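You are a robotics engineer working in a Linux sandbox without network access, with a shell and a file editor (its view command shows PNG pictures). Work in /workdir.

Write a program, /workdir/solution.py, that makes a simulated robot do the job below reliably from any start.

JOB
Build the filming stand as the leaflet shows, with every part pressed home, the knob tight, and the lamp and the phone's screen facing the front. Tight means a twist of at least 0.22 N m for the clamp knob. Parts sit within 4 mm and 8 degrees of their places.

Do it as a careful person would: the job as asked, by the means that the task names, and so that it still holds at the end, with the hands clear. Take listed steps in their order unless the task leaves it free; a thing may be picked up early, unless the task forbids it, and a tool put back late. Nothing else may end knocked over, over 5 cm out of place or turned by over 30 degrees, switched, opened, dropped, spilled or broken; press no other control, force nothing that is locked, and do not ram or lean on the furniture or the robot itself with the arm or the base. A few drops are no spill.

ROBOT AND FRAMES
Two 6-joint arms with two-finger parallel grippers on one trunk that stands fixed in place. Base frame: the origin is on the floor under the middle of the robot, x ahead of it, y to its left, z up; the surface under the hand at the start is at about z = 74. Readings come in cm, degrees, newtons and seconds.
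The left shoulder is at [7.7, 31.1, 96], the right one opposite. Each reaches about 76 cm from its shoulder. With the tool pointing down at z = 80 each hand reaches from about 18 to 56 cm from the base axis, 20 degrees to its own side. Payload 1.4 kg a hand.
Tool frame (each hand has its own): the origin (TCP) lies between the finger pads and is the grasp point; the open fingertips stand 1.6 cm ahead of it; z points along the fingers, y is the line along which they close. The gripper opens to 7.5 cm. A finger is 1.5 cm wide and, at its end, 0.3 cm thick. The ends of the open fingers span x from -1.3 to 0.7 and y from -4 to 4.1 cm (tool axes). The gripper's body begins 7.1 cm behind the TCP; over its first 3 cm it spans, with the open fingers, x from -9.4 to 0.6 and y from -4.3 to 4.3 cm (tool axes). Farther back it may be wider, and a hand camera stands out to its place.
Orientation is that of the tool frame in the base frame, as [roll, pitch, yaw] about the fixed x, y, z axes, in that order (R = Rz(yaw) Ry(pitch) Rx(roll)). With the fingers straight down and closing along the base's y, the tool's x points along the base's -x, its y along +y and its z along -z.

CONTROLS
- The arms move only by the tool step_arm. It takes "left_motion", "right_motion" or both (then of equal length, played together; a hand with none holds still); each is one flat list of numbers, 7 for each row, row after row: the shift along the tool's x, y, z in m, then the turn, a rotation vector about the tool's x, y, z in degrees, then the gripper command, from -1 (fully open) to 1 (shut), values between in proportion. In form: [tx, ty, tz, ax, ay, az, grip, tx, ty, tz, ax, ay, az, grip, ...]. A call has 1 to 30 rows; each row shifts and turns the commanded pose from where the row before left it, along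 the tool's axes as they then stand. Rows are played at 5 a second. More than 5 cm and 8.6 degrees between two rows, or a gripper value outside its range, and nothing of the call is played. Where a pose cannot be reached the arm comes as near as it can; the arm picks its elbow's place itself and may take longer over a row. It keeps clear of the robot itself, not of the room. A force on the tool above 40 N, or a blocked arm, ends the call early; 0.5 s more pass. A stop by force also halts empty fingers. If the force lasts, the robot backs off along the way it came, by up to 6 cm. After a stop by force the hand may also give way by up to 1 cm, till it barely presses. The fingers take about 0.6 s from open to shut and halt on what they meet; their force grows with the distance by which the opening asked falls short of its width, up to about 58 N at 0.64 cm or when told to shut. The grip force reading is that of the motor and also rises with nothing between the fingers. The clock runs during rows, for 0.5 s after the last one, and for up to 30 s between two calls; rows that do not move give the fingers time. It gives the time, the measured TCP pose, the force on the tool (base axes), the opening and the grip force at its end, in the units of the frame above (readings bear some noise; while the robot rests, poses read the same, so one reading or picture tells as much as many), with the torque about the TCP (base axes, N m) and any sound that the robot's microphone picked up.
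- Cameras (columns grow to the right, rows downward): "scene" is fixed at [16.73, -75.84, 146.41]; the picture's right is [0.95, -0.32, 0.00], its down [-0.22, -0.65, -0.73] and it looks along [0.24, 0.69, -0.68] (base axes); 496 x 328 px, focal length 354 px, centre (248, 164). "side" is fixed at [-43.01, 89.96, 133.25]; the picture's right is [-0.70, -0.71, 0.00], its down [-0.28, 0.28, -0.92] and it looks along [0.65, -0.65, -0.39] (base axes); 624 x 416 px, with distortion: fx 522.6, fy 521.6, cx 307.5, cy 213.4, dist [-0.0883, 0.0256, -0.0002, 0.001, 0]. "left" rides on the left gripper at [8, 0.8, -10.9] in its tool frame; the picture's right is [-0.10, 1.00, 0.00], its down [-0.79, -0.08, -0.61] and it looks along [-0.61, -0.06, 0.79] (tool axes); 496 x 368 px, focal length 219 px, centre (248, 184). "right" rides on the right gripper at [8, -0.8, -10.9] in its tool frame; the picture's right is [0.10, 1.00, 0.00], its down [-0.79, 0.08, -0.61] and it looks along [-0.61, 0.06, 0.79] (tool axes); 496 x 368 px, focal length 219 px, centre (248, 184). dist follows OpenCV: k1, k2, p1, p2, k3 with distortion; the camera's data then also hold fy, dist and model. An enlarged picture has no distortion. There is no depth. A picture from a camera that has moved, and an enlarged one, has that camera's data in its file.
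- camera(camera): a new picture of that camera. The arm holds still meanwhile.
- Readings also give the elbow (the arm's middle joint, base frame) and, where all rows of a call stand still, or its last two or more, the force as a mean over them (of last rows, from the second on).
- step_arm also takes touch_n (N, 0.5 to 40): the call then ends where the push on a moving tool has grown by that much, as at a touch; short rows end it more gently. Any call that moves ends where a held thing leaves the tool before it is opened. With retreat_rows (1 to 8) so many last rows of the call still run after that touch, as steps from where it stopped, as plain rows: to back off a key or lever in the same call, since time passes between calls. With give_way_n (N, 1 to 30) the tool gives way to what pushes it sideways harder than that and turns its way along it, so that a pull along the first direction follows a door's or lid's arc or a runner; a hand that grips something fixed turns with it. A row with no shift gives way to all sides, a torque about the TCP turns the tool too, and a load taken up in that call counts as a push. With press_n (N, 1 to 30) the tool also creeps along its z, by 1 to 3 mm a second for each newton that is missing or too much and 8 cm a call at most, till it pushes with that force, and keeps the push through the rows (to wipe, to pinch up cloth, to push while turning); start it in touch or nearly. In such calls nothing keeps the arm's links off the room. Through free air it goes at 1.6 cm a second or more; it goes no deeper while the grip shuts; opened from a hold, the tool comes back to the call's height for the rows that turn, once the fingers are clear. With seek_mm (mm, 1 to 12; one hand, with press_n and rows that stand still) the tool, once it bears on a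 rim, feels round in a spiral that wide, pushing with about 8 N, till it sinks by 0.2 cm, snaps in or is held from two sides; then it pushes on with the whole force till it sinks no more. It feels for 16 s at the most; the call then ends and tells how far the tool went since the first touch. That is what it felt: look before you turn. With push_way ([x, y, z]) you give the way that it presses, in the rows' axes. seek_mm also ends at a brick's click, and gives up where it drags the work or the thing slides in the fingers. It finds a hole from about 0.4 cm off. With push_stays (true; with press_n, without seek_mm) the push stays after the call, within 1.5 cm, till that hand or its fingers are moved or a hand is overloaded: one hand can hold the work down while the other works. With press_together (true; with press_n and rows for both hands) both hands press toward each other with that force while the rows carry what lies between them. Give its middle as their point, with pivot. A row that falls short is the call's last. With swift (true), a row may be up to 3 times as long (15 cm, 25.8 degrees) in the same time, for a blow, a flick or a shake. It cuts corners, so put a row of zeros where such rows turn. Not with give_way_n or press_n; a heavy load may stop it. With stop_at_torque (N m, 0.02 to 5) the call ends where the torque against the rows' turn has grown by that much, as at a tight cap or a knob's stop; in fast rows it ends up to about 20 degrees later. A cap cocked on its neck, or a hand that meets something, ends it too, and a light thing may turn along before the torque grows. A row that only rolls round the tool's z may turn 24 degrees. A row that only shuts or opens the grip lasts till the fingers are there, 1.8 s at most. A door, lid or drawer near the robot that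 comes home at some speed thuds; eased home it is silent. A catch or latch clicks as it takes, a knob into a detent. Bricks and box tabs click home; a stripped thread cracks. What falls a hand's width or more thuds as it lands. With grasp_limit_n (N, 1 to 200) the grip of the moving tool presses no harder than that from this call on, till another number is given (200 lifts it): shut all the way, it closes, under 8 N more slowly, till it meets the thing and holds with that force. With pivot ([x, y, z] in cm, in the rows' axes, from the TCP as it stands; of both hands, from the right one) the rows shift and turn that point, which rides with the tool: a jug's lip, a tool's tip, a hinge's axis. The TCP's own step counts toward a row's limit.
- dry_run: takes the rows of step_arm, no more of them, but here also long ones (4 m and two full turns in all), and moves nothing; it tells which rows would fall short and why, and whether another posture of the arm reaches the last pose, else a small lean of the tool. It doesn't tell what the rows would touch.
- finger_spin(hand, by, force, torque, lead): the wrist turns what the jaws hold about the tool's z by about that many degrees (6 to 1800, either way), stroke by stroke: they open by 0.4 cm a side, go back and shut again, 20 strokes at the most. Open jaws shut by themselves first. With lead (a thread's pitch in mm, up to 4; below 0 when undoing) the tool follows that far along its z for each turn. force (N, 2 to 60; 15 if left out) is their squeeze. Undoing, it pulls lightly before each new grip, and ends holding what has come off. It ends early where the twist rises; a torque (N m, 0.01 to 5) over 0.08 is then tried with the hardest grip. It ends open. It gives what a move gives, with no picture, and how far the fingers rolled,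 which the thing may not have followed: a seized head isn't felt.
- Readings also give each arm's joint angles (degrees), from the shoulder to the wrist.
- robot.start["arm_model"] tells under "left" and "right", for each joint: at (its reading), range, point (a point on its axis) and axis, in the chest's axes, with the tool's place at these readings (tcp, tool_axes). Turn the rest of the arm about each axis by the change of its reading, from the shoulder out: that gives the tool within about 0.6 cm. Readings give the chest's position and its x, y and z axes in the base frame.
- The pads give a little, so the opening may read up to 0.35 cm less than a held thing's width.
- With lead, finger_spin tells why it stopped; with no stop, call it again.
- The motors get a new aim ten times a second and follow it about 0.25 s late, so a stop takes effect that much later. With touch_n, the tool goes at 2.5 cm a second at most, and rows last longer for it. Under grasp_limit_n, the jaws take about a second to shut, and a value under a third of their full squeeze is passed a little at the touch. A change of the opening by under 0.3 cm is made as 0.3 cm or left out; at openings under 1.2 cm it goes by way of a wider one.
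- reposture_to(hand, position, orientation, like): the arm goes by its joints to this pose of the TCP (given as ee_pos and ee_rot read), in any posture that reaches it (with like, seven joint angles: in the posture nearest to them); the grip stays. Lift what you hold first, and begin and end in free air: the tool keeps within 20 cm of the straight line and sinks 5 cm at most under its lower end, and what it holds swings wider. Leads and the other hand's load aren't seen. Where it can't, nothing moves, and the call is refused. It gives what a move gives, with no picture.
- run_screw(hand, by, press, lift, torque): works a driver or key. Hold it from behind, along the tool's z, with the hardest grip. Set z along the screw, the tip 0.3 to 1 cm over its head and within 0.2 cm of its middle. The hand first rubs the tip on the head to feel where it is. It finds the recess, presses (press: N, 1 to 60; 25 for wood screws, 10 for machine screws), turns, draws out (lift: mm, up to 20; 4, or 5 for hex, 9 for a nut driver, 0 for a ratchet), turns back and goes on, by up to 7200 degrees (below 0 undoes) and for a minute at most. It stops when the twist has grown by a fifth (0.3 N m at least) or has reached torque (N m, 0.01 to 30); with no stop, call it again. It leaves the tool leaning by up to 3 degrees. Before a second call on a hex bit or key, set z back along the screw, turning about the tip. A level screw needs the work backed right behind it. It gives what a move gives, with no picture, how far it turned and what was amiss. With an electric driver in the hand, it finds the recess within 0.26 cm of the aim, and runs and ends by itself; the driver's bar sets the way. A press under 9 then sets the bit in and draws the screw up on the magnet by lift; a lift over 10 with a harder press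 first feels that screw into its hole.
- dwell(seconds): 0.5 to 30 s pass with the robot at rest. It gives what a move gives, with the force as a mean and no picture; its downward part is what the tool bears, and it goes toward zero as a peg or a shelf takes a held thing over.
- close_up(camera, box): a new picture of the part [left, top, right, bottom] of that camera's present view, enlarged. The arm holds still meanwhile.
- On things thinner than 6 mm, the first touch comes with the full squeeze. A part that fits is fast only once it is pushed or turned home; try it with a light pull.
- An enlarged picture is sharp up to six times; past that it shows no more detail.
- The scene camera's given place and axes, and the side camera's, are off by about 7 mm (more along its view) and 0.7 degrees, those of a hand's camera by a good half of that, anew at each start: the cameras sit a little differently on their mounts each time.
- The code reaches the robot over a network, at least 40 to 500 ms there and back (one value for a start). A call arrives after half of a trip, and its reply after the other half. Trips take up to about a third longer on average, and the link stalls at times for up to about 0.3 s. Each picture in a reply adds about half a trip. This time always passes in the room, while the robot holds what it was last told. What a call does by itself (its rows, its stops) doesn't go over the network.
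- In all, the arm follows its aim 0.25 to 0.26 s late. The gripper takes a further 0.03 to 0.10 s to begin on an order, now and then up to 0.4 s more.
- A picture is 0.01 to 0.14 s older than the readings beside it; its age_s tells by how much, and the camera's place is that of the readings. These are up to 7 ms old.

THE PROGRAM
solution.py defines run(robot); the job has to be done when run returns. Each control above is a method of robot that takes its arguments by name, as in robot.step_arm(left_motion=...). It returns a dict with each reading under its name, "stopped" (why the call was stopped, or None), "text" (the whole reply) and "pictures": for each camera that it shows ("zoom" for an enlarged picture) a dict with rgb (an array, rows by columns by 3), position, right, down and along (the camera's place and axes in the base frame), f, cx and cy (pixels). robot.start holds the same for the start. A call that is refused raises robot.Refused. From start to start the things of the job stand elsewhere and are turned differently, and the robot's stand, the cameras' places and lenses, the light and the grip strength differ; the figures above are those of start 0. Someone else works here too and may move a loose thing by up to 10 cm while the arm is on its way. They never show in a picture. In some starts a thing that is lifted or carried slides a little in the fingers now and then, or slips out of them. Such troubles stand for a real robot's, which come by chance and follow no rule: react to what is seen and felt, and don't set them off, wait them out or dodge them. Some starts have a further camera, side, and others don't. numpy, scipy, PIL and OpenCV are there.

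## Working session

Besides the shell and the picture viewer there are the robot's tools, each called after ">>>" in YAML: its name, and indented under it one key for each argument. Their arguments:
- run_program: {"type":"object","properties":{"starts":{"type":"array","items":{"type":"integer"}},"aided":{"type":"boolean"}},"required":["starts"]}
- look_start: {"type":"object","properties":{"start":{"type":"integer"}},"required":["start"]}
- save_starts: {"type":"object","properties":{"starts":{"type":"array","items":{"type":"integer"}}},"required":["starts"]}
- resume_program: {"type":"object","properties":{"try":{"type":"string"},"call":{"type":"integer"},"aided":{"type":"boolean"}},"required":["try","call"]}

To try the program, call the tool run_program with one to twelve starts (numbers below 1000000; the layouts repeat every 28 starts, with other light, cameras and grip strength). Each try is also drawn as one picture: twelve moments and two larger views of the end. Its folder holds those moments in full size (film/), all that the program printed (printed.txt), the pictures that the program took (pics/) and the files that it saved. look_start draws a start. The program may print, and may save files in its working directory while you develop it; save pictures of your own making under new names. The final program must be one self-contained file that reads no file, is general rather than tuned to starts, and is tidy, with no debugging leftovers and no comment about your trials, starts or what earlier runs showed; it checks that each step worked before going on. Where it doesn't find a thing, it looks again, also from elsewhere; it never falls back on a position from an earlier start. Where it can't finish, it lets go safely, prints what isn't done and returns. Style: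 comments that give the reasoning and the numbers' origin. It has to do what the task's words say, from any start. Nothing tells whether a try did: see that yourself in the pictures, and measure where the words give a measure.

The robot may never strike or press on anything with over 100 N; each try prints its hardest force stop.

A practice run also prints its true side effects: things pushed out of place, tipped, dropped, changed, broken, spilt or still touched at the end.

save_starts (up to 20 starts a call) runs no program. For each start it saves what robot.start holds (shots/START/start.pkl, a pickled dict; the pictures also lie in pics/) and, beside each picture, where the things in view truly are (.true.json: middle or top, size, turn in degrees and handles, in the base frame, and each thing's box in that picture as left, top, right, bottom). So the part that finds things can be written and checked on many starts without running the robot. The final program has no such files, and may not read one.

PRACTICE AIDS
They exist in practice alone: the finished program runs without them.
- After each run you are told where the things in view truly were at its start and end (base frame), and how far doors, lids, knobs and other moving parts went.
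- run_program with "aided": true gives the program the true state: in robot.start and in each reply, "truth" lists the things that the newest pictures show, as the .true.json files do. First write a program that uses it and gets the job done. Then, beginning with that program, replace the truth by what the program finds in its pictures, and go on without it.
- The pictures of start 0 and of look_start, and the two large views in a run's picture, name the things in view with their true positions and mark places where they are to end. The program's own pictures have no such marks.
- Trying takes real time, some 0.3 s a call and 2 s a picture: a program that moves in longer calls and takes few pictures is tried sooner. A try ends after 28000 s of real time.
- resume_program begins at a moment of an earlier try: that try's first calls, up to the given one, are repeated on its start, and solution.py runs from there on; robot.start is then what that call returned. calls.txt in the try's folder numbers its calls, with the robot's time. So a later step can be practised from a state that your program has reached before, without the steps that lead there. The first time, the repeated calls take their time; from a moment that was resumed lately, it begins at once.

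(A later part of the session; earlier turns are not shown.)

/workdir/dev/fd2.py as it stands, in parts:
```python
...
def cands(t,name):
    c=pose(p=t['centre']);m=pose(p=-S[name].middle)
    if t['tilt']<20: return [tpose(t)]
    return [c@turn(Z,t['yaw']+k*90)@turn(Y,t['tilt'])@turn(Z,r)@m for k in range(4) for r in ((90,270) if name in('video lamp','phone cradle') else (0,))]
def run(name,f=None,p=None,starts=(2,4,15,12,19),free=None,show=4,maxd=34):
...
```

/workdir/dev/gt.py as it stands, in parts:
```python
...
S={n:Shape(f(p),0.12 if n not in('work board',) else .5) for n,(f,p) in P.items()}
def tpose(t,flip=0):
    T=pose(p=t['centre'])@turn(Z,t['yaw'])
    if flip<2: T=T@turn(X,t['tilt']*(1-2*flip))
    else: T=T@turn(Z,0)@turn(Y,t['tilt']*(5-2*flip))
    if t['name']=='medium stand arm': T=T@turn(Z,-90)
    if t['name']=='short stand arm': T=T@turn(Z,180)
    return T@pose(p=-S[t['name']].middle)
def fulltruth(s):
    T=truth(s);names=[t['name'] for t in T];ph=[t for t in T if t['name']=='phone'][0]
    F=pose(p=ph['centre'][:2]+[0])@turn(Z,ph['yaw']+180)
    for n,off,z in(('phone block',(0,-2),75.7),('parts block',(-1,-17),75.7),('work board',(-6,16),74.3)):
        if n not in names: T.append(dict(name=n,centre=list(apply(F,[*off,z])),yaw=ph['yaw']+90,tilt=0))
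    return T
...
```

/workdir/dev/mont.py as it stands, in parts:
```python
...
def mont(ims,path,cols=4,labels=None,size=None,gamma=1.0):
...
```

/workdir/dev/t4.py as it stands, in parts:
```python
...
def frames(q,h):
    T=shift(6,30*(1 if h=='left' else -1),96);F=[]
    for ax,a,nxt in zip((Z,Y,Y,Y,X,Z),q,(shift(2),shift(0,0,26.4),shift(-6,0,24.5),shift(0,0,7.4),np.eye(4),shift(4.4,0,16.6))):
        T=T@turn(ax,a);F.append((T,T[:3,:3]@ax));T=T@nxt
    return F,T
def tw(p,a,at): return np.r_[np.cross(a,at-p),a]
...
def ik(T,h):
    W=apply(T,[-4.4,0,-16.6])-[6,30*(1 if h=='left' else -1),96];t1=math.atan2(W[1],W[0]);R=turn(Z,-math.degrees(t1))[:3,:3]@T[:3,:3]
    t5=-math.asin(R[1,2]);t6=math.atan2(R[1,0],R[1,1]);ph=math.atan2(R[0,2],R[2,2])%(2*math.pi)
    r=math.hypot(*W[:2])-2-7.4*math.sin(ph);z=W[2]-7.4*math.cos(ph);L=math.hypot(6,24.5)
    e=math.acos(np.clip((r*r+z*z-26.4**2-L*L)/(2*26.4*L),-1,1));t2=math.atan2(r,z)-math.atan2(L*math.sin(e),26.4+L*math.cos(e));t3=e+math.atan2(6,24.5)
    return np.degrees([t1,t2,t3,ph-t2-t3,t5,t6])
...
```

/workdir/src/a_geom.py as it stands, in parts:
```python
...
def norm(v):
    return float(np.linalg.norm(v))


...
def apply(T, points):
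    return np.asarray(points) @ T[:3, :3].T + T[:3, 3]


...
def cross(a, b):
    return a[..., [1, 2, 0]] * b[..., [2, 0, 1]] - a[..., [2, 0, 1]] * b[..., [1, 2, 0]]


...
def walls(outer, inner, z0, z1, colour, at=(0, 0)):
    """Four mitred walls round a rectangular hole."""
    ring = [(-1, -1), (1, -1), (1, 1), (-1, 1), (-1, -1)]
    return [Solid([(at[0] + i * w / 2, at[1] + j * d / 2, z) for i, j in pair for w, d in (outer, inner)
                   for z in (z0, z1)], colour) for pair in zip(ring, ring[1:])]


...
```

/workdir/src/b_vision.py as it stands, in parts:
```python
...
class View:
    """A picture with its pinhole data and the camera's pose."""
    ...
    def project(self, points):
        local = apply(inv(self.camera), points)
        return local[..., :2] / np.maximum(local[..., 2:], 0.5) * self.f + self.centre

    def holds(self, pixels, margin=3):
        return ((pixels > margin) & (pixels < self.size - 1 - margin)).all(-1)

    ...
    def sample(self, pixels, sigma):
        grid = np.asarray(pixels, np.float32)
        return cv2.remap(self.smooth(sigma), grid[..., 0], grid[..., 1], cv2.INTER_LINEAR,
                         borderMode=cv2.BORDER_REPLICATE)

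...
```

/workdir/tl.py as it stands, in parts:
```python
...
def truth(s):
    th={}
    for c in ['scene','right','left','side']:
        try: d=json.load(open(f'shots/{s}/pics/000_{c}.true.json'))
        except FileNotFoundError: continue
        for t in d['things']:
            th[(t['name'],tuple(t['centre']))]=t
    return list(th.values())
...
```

View /workdir/v/a.png

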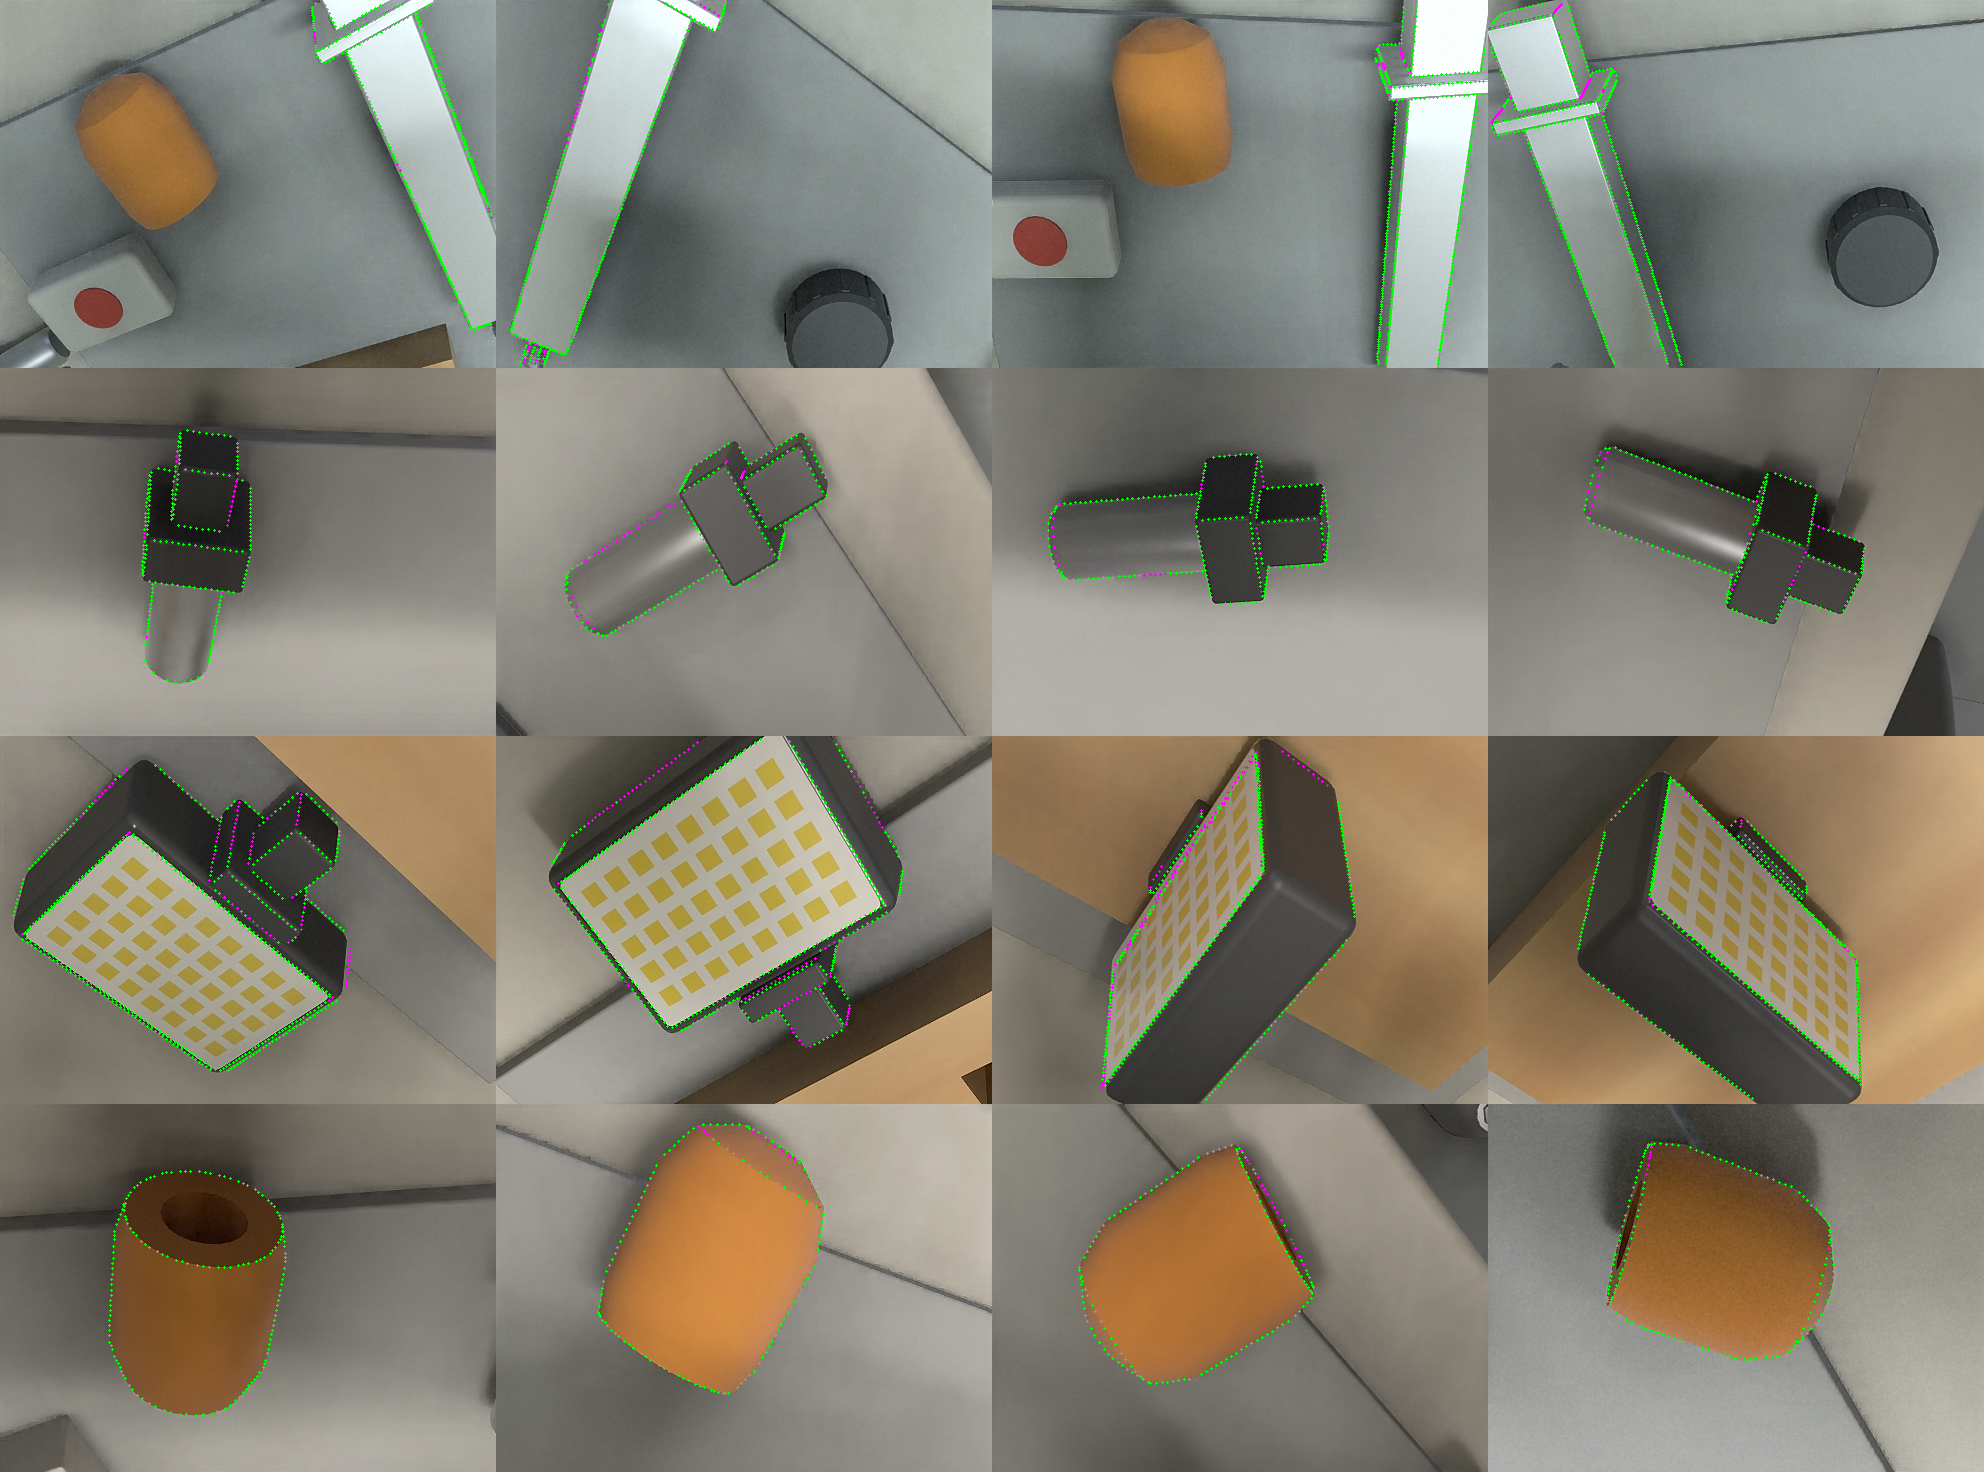

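```bash
cd /workdir; cat > dev/t6.py <<'E'
from fd2 import *
ims=[]
ims+=run('phone cradle',lambda p: box(p['f'],p['f'],0,p['c0'],'black',radius=.05)+box(15.6,p['w'],p['c0'],p['c1'],'light')+walls((15.6,p['w']),(p['ix'],p['iy']),p['c1'],p['h'],'light'),dict(f=1.2,c0=1.4,c1=1.9,ix=14.9,iy=1.0,w=1.8,h=3.4),maxd=40)
ims+=run('phone',lambda p: box(p['l'],p['t'],0,7.1,'purple',radius=p['rr']),dict(l=14.8,t=.9,rr=.35),maxd=40)
ims+=run('stand base',starts=(12,19),free=['t','so','si','sy','fx','fy','ix','iy','fz','cx','cy'])
# blocks: back-project top view
def top(name,s,k=40):
    t=[t for t in fulltruth(s) if t['name']==name][0];T=tpose(t);sz=S[name].high
    gx,gy=np.meshgrid(np.arange(-6,6,1/k),np.arange(10,-10,-1/k));Pw=apply(T,np.dstack([gx,gy,gx*0+2.2]))
    vs=[View(e['wide'],e['cam']) for e in D if e['s']==s];vs+=[View(e['zoom'],e['cam']) for e in D if e['s']==s]
    im=[np.where(v.holds(v.project(Pw))[...,None],v.sample(v.project(Pw),.5),np.nan) for v in vs if norm(v.camera[:3,3]-T[:3,3])<33]
    im=np.nan_to_num(np.nanmedian(im,0)).astype(np.uint8)
    im[::k,::4]=255;im[::4,::k]=255;im[10*k]=255;im[:,6*k]=255
    return im
mont(ims,'v/a.png',4)
mont([top('parts block',12),top('parts block',19),top('phone block',12),top('phone block',19)],'v/b.png',4)
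E
time ./py dev/t6.py 2>&1 | grep -v Warn
```

```text
   15 19.0 90 axis -70.70603950719286 x [-0.94 -0.33 -0.  ] 0.68 2
   19 -87.0 90 axis -177.22666393510056 x [-0.05  1.    0.01] 0.74 5
phone cradle 22
  support 0.83 rms 0.34 f=1.181(14) c0=1.402(12) c1=1.723(18) ix=15.005(13) iy=1.011(4) w=1.768(4) h=3.370(11)
phone 20
  support 0.88 rms 0.32 l=14.792(25) t=0.867(15) rr=0.348(32)
stand base 6
  support 0.72 rms 0.53 t=1.231(10) so=3.772(5) si=2.106(8) sy=2.530(8) fx=3.797(16) fy=5.480(101) ix=3.205(14) iy=4.959(101) fz=1.782(14) cx=6.837(10) cy=-3.322(51)
real	0m30.274s
user	0m28.205s
sys	0m2.039s
```

View /workdir/v/a.png

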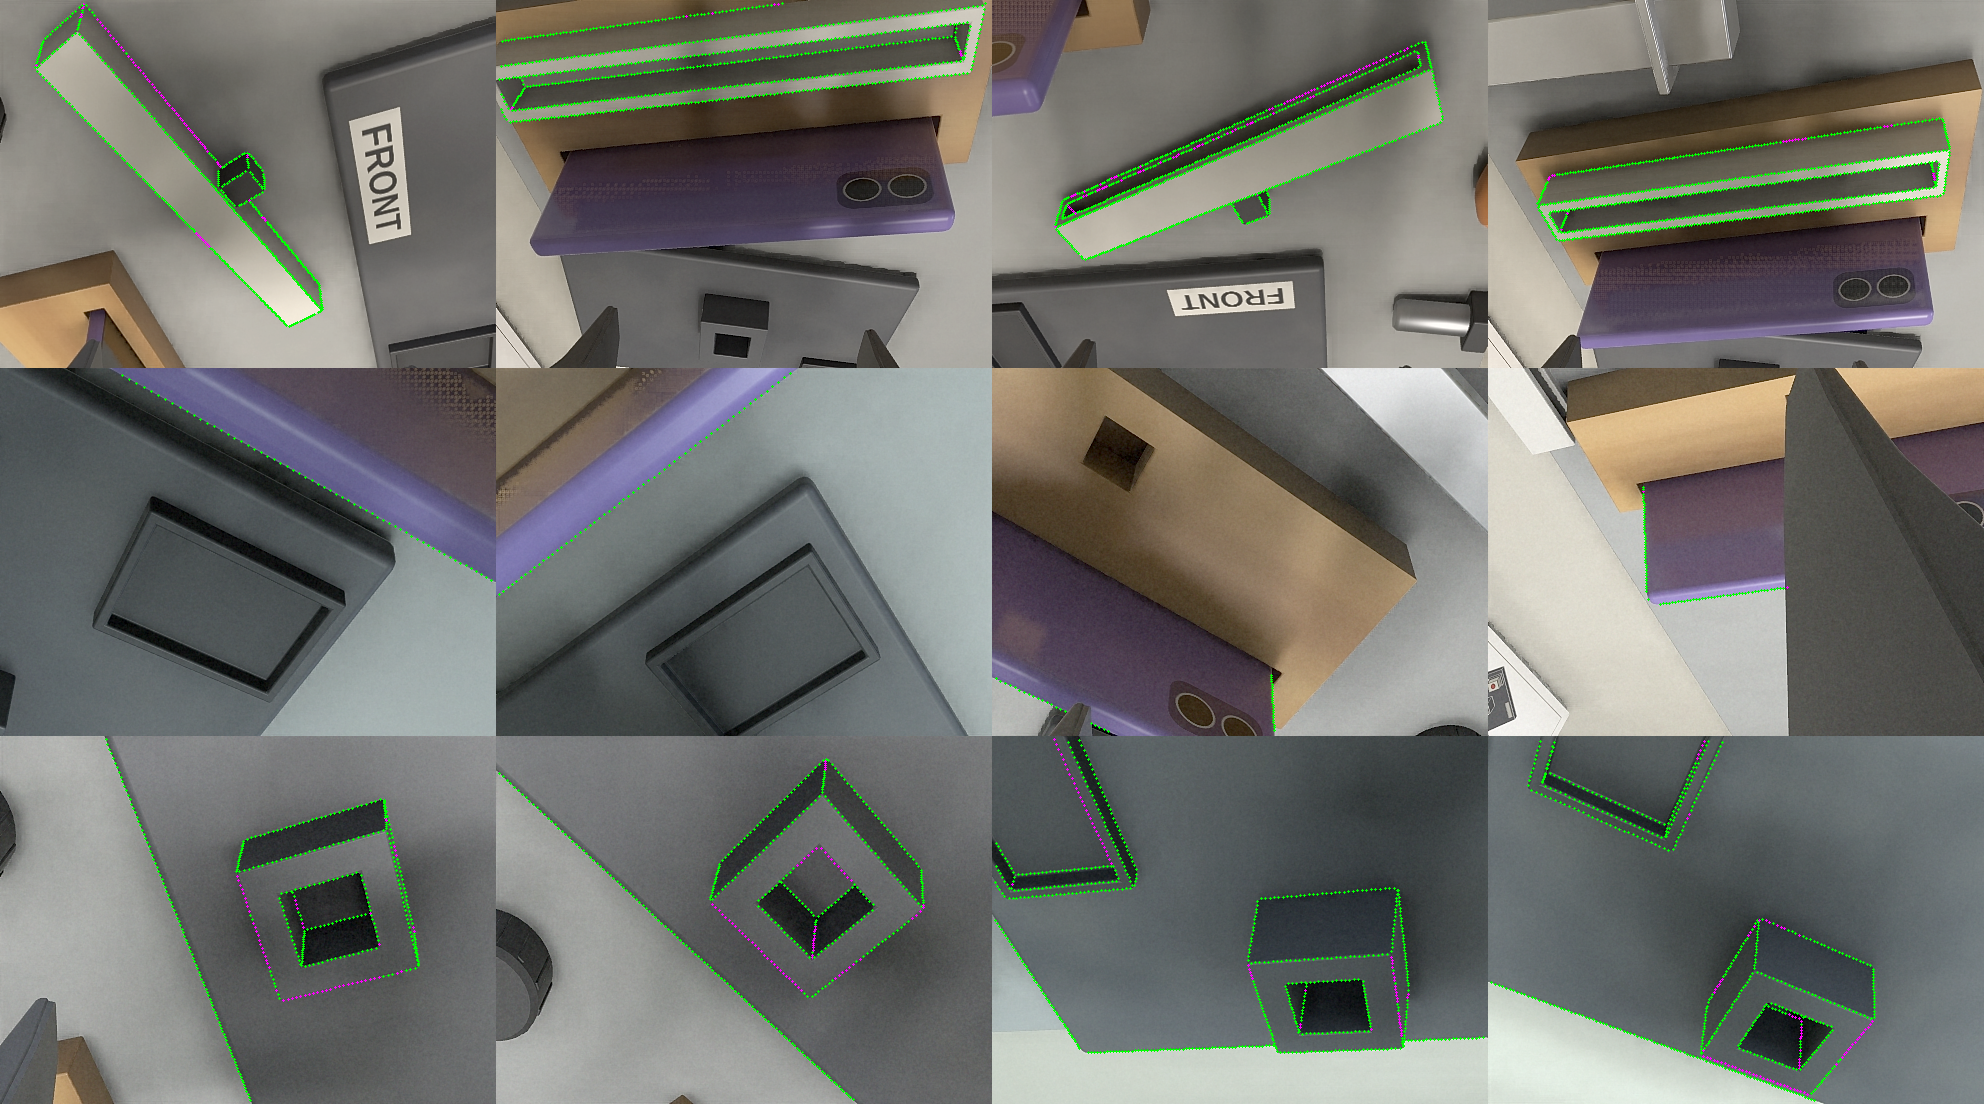

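View /workdir/v/b.png

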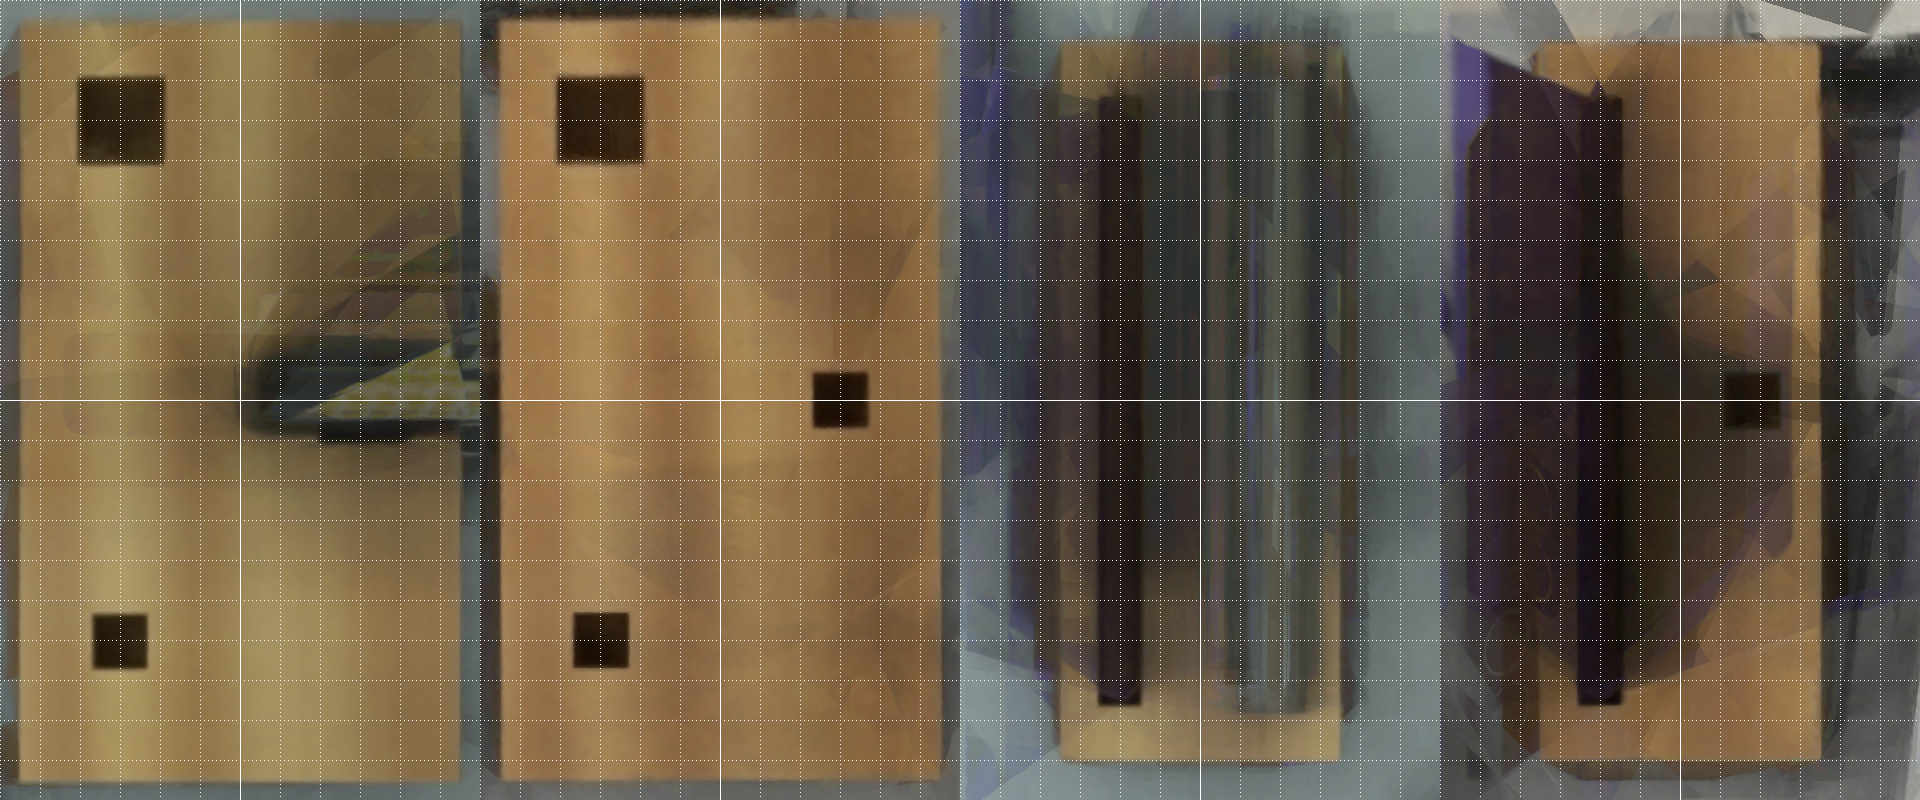

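```bash
cd /workdir
cat > dev/t7.py <<'E'
from t4 import *
for s in (12,19):
  for h in('left','right'):
    E=[e for e in D if e['s']==s and e['h']==h]
    if s==19 and h=='right': E=E[:16]
    lag=[];tau=[];G=[];Q=[]
    for e in E:
        q=ik(e['R'],h);F,T=frames(q,h);J=np.array([tw(Tj[:3,3],a,T[:3,3]) for Tj,a in F]).T
        w=np.r_[np.array(e['read'][h+'_mean force'])/100,e['read'][h+'_ft_torque']]
        coms=[(apply(F[1][0],[0,0,13]),1.3),(apply(F[2][0],[-5,0,12]),1.0),(apply(F[3][0],[0,0,6]),.5),(apply(T,[-3,0,-12]),.9)]
        G.append([sum(m*np.cross(c-F[j][0][:3,3],[0,0,-.0981])@F[j][1] for k,(c,m) in enumerate(coms) if k+1>=min(j,4)) for j in range(6)])
        lag.append(ik(e['C'],h)-q);tau.append(J.T@w);Q.append(q)
    lag,tau,G=np.array(lag),np.array(tau),np.array(G)
    print(s,h)
    for j in range(6):
        A=np.c_[tau[:,j],np.ones(len(E)),G[:,j]];x=np.linalg.lstsq(A,lag[:,j],rcond=None)[0]
        up=lag[:,j]>np.median(lag[:,j]);o=''
        for m in(tau[:,j]<0,tau[:,j]>0):
            y=np.linalg.lstsq(A[m][:,1:],lag[m,j],rcond=None)[0];o+=f' | n={m.sum()} lag={y} sd={(lag[m,j]-A[m][:,1:]@y).std():.2f}'
        print(' ',j+1,'deg/Nm,c,g',x,'sd %.2f'%(lag[:,j]-A@x).std(),'G %.1f..%.1f'%(G[:,j].min(),G[:,j].max()),o)
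E
./py dev/t7.py
```

```text
12 left
  1 deg/Nm,c,g [-0.3   0.17  0.  ] sd 0.25 G 0.0..0.0  | n=18 lag=[0.29 0.  ] sd=0.18 | n=22 lag=[0.02 0.  ] sd=0.30
  2 deg/Nm,c,g [ 0.06 -0.82  0.12] sd 1.00 G 2.6..11.2  | n=19 lag=[-0.67  0.06] sd=0.97 | n=21 lag=[-0.8   0.14] sd=0.98
  3 deg/Nm,c,g [-0.42  0.23 -0.03] sd 0.40 G 4.1..5.3  | n=20 lag=[ 0.98 -0.02] sd=0.30 | n=20 lag=[ 0.04 -0.21] sd=0.23
  4 deg/Nm,c,g [ 0.17  0.1  -0.74] sd 0.82 G -0.3..1.1  | n=19 lag=[-0.27 -0.83] sd=0.69 | n=21 lag=[ 0.44 -0.28] sd=0.77
  5 deg/Nm,c,g [-0.22 -0.01 -3.21] sd 0.52 G -0.2..0.3  | n=17 lag=[ 0.02 -1.52] sd=0.58 | n=23 lag=[-0.04 -4.48] sd=0.42
  6 deg/Nm,c,g [-1.39 -0.02 -3.08] sd 0.63 G -0.1..0.1  | n=19 lag=[ 0.12 -0.98] sd=0.73 | n=21 lag=[-0.11 -6.97] sd=0.61
12 right
  1 deg/Nm,c,g [-0.32  0.04  0.  ] sd 0.34 G 0.0..0.0  | n=33 lag=[0.19 0.  ] sd=0.34 | n=45 lag=[-0.13  0.  ] sd=0.32
  2 deg/Nm,c,g [ 0.54 -0.54  0.02] sd 0.99 G 1.2..11.4  | n=37 lag=[-0.31 -0.09] sd=0.92 | n=41 lag=[-0.69  0.13] sd=0.88
  3 deg/Nm,c,g [-0.32  0.82 -0.13] sd 0.41 G 4.0..5.3  | n=38 lag=[ 1.69 -0.17] sd=0.31 | n=40 lag=[-0.99  0.09] sd=0.36
  4 deg/Nm,c,g [ 0.26 -0.02 -0.39] sd 0.65 G -0.2..1.1  | n=37 lag=[-0.35 -0.51] sd=0.50 | n=41 lag=[ 0.33 -0.04] sd=0.77
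  5 deg/Nm,c,g [ 0.67 -0.02 -2.68] sd 0.57 G -0.3..0.3  | n=40 lag=[-0.14 -3.67] sd=0.52 | n=38 lag=[ 0.03 -1.9 ] sd=0.62
  6 deg/Nm,c,g [-1.14  0.04 -1.07] sd 0.54 G -0.1..0.1  | n=33 lag=[ 0.28 -4.56] sd=0.45 | n=45 lag=[-0.22  3.02] sd=0.59
19 left
  1 deg/Nm,c,g [-0.26  0.17  0.  ] sd 0.25 G 0.0..0.0  | n=18 lag=[0.28 0.  ] sd=0.19 | n=22 lag=[0.04 0.  ] sd=0.30
  2 deg/Nm,c,g [ 0.04 -0.56  0.09] sd 0.97 G 2.5..11.3  | n=19 lag=[-0.41  0.04] sd=0.95 | n=21 lag=[-0.6   0.12] sd=0.95
  3 deg/Nm,c,g [-0.43 -1.22  0.26] sd 0.47 G 4.1..5.3  | n=20 lag=[-0.91  0.36] sd=0.25 | n=20 lag=[-0.66 -0.09] sd=0.44
  4 deg/Nm,c,g [ 0.18  0.02 -0.92] sd 0.84 G -0.3..1.1  | n=20 lag=[-0.28 -1.25] sd=0.61 | n=20 lag=[ 0.39 -0.27] sd=0.79
  5 deg/Nm,c,g [-0.15  0.01 -2.52] sd 0.54 G -0.2..0.3  | n=17 lag=[ 0.04 -1.08] sd=0.62 | n=23 lag=[ 0.   -3.56] sd=0.43
  6 deg/Nm,c,g [-1.48  0.03 -3.01] sd 0.66 G -0.1..0.1  | n=20 lag=[ 0.27 -1.11] sd=0.69 | n=20 lag=[-0.12 -7.57] sd=0.67
19 right
  1 deg/Nm,c,g [-0.68  0.04  0.  ] sd 0.23 G 0.0..0.0  | n=6 lag=[0.3 0. ] sd=0.16 | n=10 lag=[-0.15  0.  ] sd=0.29
  2 deg/Nm,c,g [ 0.   -4.53  0.79] sd 0.90 G 3.4..6.6  | n=9 lag=[-2.96  0.48] sd=0.91 | n=7 lag=[-11.66   2.01] sd=0.65
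  3 deg/Nm,c,g [-0.52  6.28 -1.42] sd 0.25 G 4.2..4.8  | n=9 lag=[0.67 0.  ] sd=0.21 | n=7 lag=[ 1.96 -0.67] sd=0.24
  4 deg/Nm,c,g [ 0.34 -0.16 -0.78] sd 0.37 G -0.2..0.4  | n=7 lag=[-0.41 -1.17] sd=0.43 | n=9 lag=[-0.13 -3.52] sd=0.46
  5 deg/Nm,c,g [1.03 0.1  0.83] sd 0.69 G -0.1..0.1  | n=11 lag=[ 0.03 -2.86] sd=0.73 | n=5 lag=[0.14 4.82] sd=0.49
  6 deg/Nm,c,g [-1.59  0.12 43.68] sd 0.55 G -0.0..0.0  | n=5 lag=[  0.36 -38.13] sd=0.47 | n=11 lag=[ -0.26 141.57] sd=0.56
```

```bash
cd /workdir; cat > dev/t8.py <<'E'
from fd2 import *
import collections
print(collections.Counter(t['name'] for s in range(28) for t in truth(s)))
ims=[]
col={'short':(255,60,60),'long ':(60,90,255),'mediu':(220,200,0),'foam ':(255,140,0),'phone':(150,80,200),'shutt':(255,120,200),'micro':(0,160,160),'video':(0,150,0),'squar':(110,110,110)}
for s in range(28):
    k=3.0;im=np.full((int(80*k),int(135*k),3),255,np.uint8)
    def px(p): return np.c_[(60-p[...,1].ravel())*k,(85-p[...,0].ravel())*k].astype(np.int32)
    for y in(-30,30): cv2.circle(im,tuple(map(int,px(np.array([6,y]))[0])),int(45*k),(200,220,200))
    for t in sorted(fulltruth(s),key=lambda t:t['name']!='work board'):
        if t['name'] not in S: continue
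        T=tpose(t) if t['tilt']<20 else cands(t,t['name'])[0 if t['name'] in('square column','microphone') else 2 if t['name']!='foam windscreen' else 0]
        for so in S[t['name']].solids:
            cv2.polylines(im,[cv2.convexHull(px(apply(T,so.corners)))],True,col.get(t['name'][:5],(0,0,0)) if 'block' not in t['name'] else (160,110,40))
    ims.append(im)
mont(ims,'v/a.png',5,list(range(28)))
E
./py dev/t8.py
```

```text
Counter({'spacer sleeve': 84, 'stand base': 28, 'short stand arm': 28, 'long stand arm': 28, 'medium stand arm': 28, 'phone': 28, 'shutter remote': 28, 'square column': 28, 'clamp knob': 28, 'microphone': 28, 'foam windscreen': 28, 'video lamp': 28, 'phone cradle': 28, 'work board': 15, 'parts block': 7, 'phone block': 6})
```

View /workdir/v/a.png

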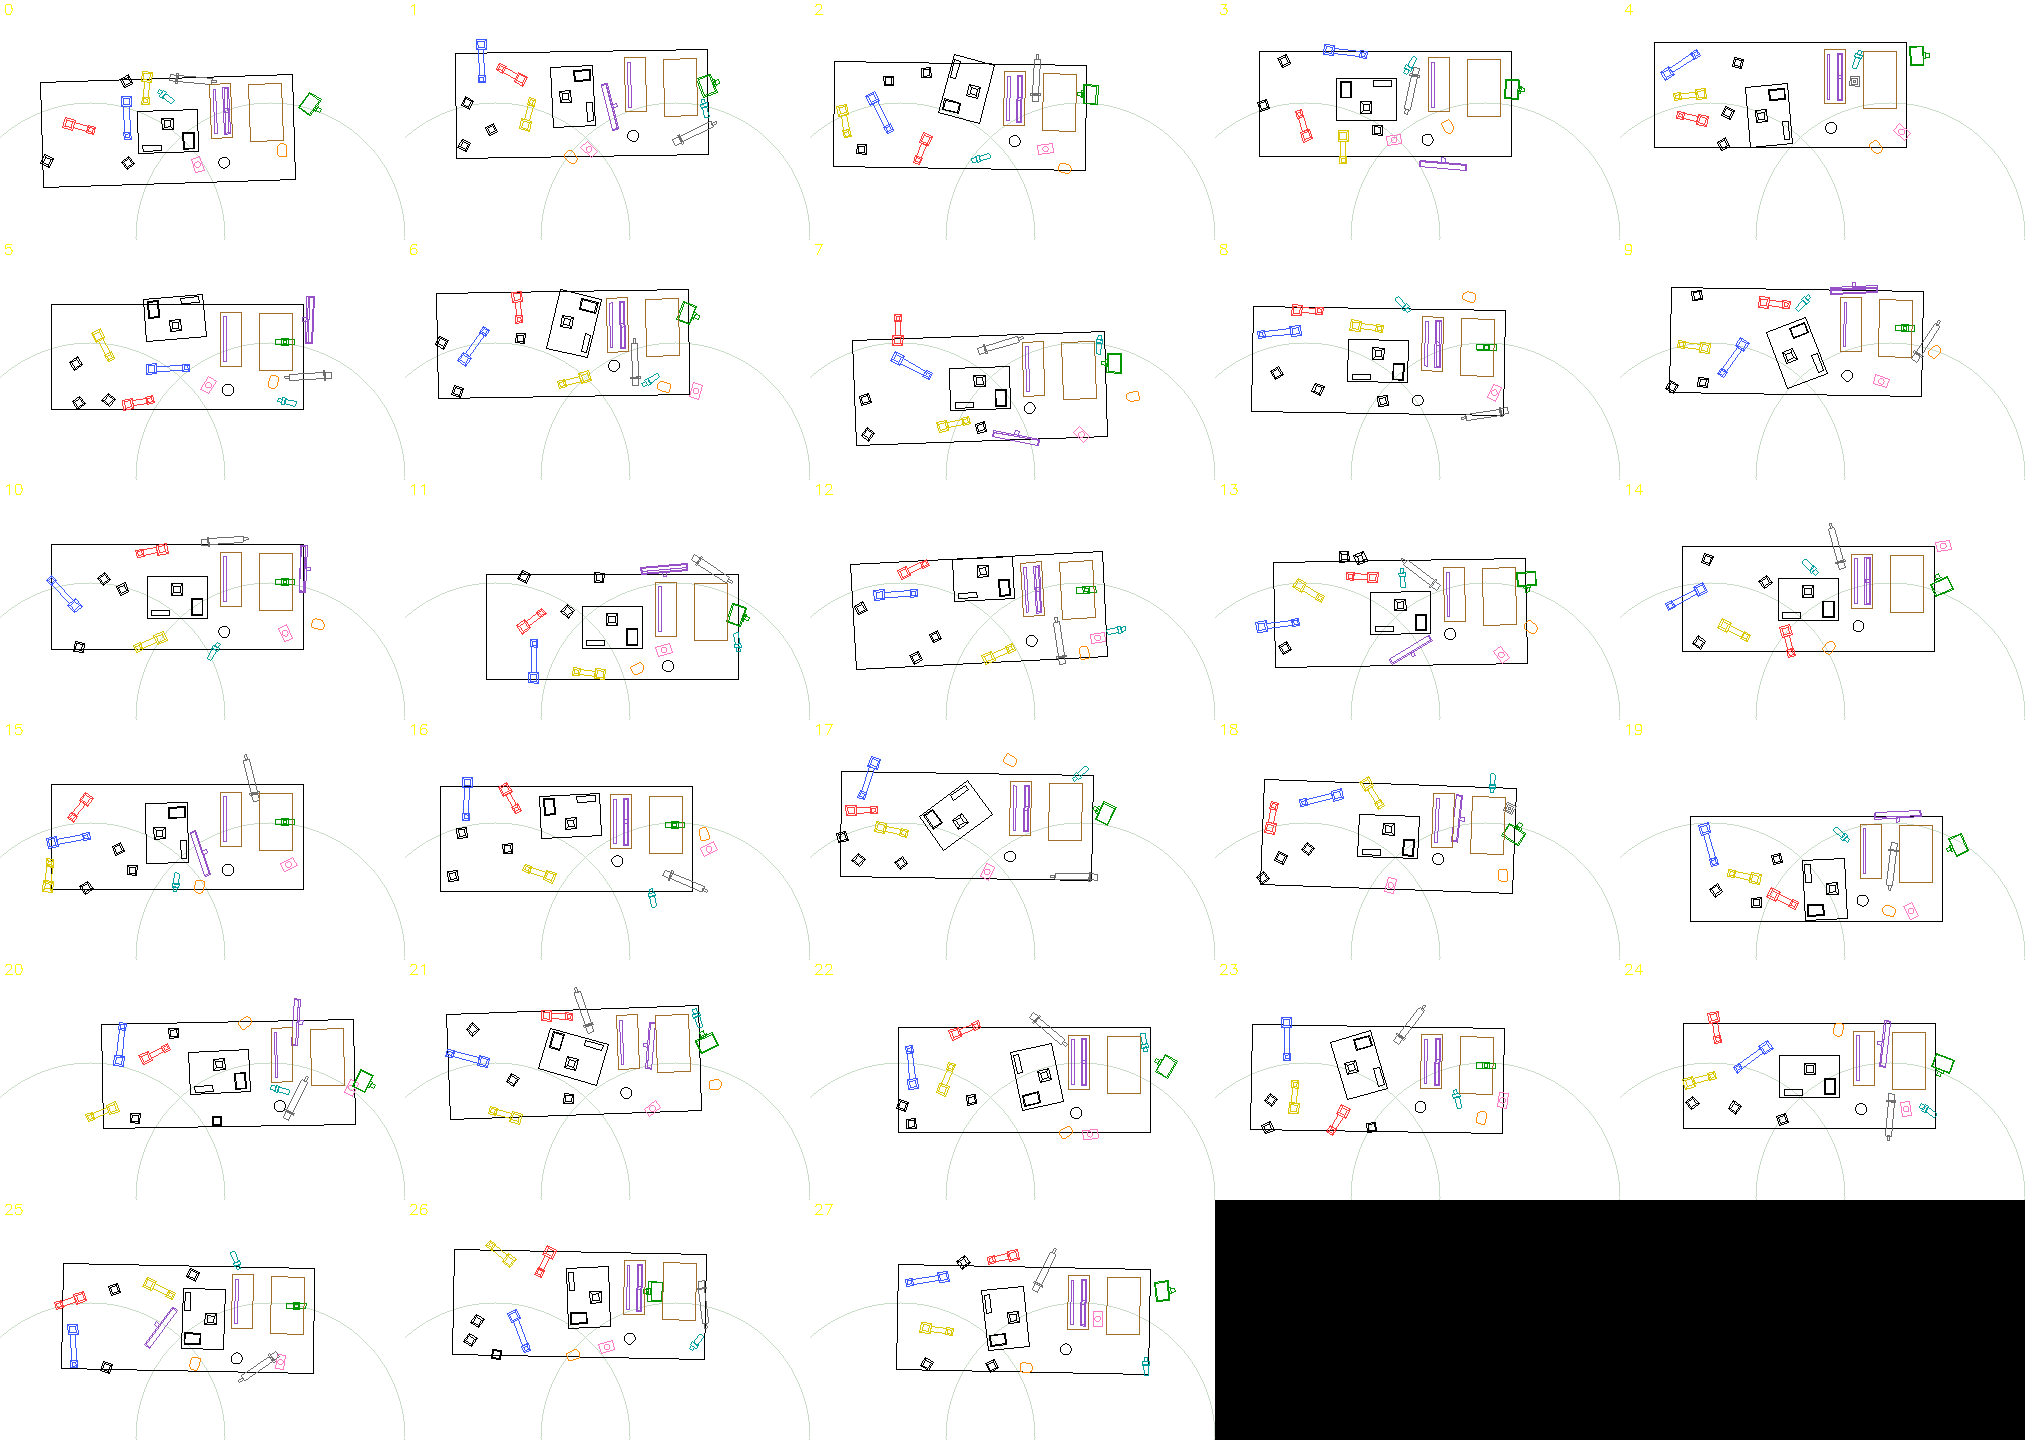

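```bash
cd /workdir; ls runs/007_start6 runs/008_start19 runs/005_start0; head -c 3000 runs/007_start6/printed.txt; echo; grep -n -i -m12 -E "short|reach|stop" runs/008_start19/calls.txt | cut -c1-300; head -5 runs/008_start19/calls.txt | cut -c1-300
```

```text
runs/005_start0:
calls.txt
film
film.png
log.pkl
pics
printed.txt
solution.py

runs/007_start6:
calls.txt
film
film.png
log.pkl
pics
printed.txt
solution.py

runs/008_start19:
calls.txt
film
film.png
log.pkl
pics
printed.txt
solution.py
y 1 True
y -1 False
x 1 True
x -1 True

1 3.3 s step_arm
2 5.3 s step_arm
3 9.7 s step_arm
4 9.9 s camera
5 14.1 s step_arm
```

```bash
cd /workdir; cat runs/007_start6/solution.py; ./py - <<'E'
import pickle
L=pickle.load(open('runs/007_start6/log.pkl','rb'));print(len(L),L[0] if not isinstance(L,dict) else L.keys())
E
```

```text
import sys; sys.path.insert(0,'/workdir/dev')
from k0 import *
def run(robot):
    H=Hand(robot,'right'); log=[]
    sc=robot.start['pictures']['scene']
    def snap(tag):
        c=(H.T@[0,0,-9,1])[:3];uv=proj(sc,c)
        z=robot.close_up(camera='scene',box=[int(uv[0]-90),int(uv[1]-60),int(uv[0]+90),int(uv[1]+60)])['pictures']['zoom']
        log.append((tag,H.T,H.r['right_width'],z,H.q))
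    p=np.array([48,-22,92.]);d=p-sc['position'];d/=np.linalg.norm(d)
    for tag,ax in (('y',1),('x',0)):
      for sg in (1,-1):
        done=False
        for a in range(0,360,10):
            R0=Rot.align_vectors([sg*d],[np.eye(3)[ax]])[0].as_matrix()
            R=rv(d*np.radians(a))@R0
            if R[2,2]>-0.3 or (R@[8,0,-11])[2]<-3: continue
            T=pose(R,p)
            if H.k.ik(T,H.q) is not None:
                H.g=-1;H.go(T,still=3);snap(tag);H.g=1;H.play([H.C]*5);snap(tag);done=True;break
        print(tag,sg,done)
    H.go(pose(down(0,0),[25,-50,92]),still=3)
    for g in (-1,-.5,0,.5,1):
        H.g=g;H.play([H.C]*6)
        for b in (None,[165,140,330,263]):
            p=robot.camera(camera='right')['pictures']['right'] if b is None else robot.close_up(camera='right',box=b)['pictures']['zoom']
            log.append(('hand',H.T,H.r['right_width'],p,H.q))
    pickle.dump(log,open('log.pkl','wb'))
16 ('y', array([[-2.54390486e-01, -2.16875126e-01,  9.42470509e-01,
         4.80400000e+01],
       [-7.64726014e-01,  6.41671072e-01, -5.87567754e-02,
        -2.14000000e+01],
       [-5.92013179e-01, -7.35678880e-01, -3.29085067e-01,
         9.12400000e+01],
       [ 0.00000000e+00,  0.00000000e+00,  0.00000000e+00,
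         1.00000000e+00]]), 7.5, {'position': array([ 61.93, -69.67, 147.12]), 'right': array([0.9722, 0.2343, 0.    ]), 'down': array([ 0.1605, -0.6663, -0.7282]), 'along': array([-0.1706,  0.7079, -0.6854]), 'f': 859.3, 'cx': 368.3, 'cy': 136.7, 'age_s': 0.125, 'rgb': array([[[109, 106,  97],
        [106, 105,  94],
        [107, 104,  94],
        ...,
        [ 37,  59, 105],
        [ 75, 108, 167],
        [ 64, 103, 172]],

       [[104, 102,  92],
        [104, 104,  94],
        [105, 104,  94],
        ...,
        [  0,  20,  68],
        [ 42,  78, 139],
        [ 59, 102, 170]],

       [[106, 105,  96],
        [103, 103,  94],
        [105, 104,  94],
        ...,
        [ 80, 114, 172],
        [ 66, 103, 167],
        [ 59,  99, 166]],

       ...,

       [[ 96, 101, 105],
        [ 94, 100, 102],
        [ 97, 102, 104],
        ...,
        [190, 149,  99],
        [191, 148, 100],
        [193, 150, 103]],

       [[ 95, 100, 102],
        [ 98, 103, 103],
        [102, 106, 107],
        ...,
        [191, 148, 101],
        [191, 149, 101],
        [193, 152, 104]],

       [[ 96,  99, 103],
        [ 96, 103, 103],
        [100, 107, 108],
        ...,
        [194, 151, 105],
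        [192, 149, 103],
        [193, 151, 103]]], shape=(328, 496, 3), dtype=uint8)}, array([ 25.2,  12.6, 142.5, -43.4, 117. , -40.9]))
```

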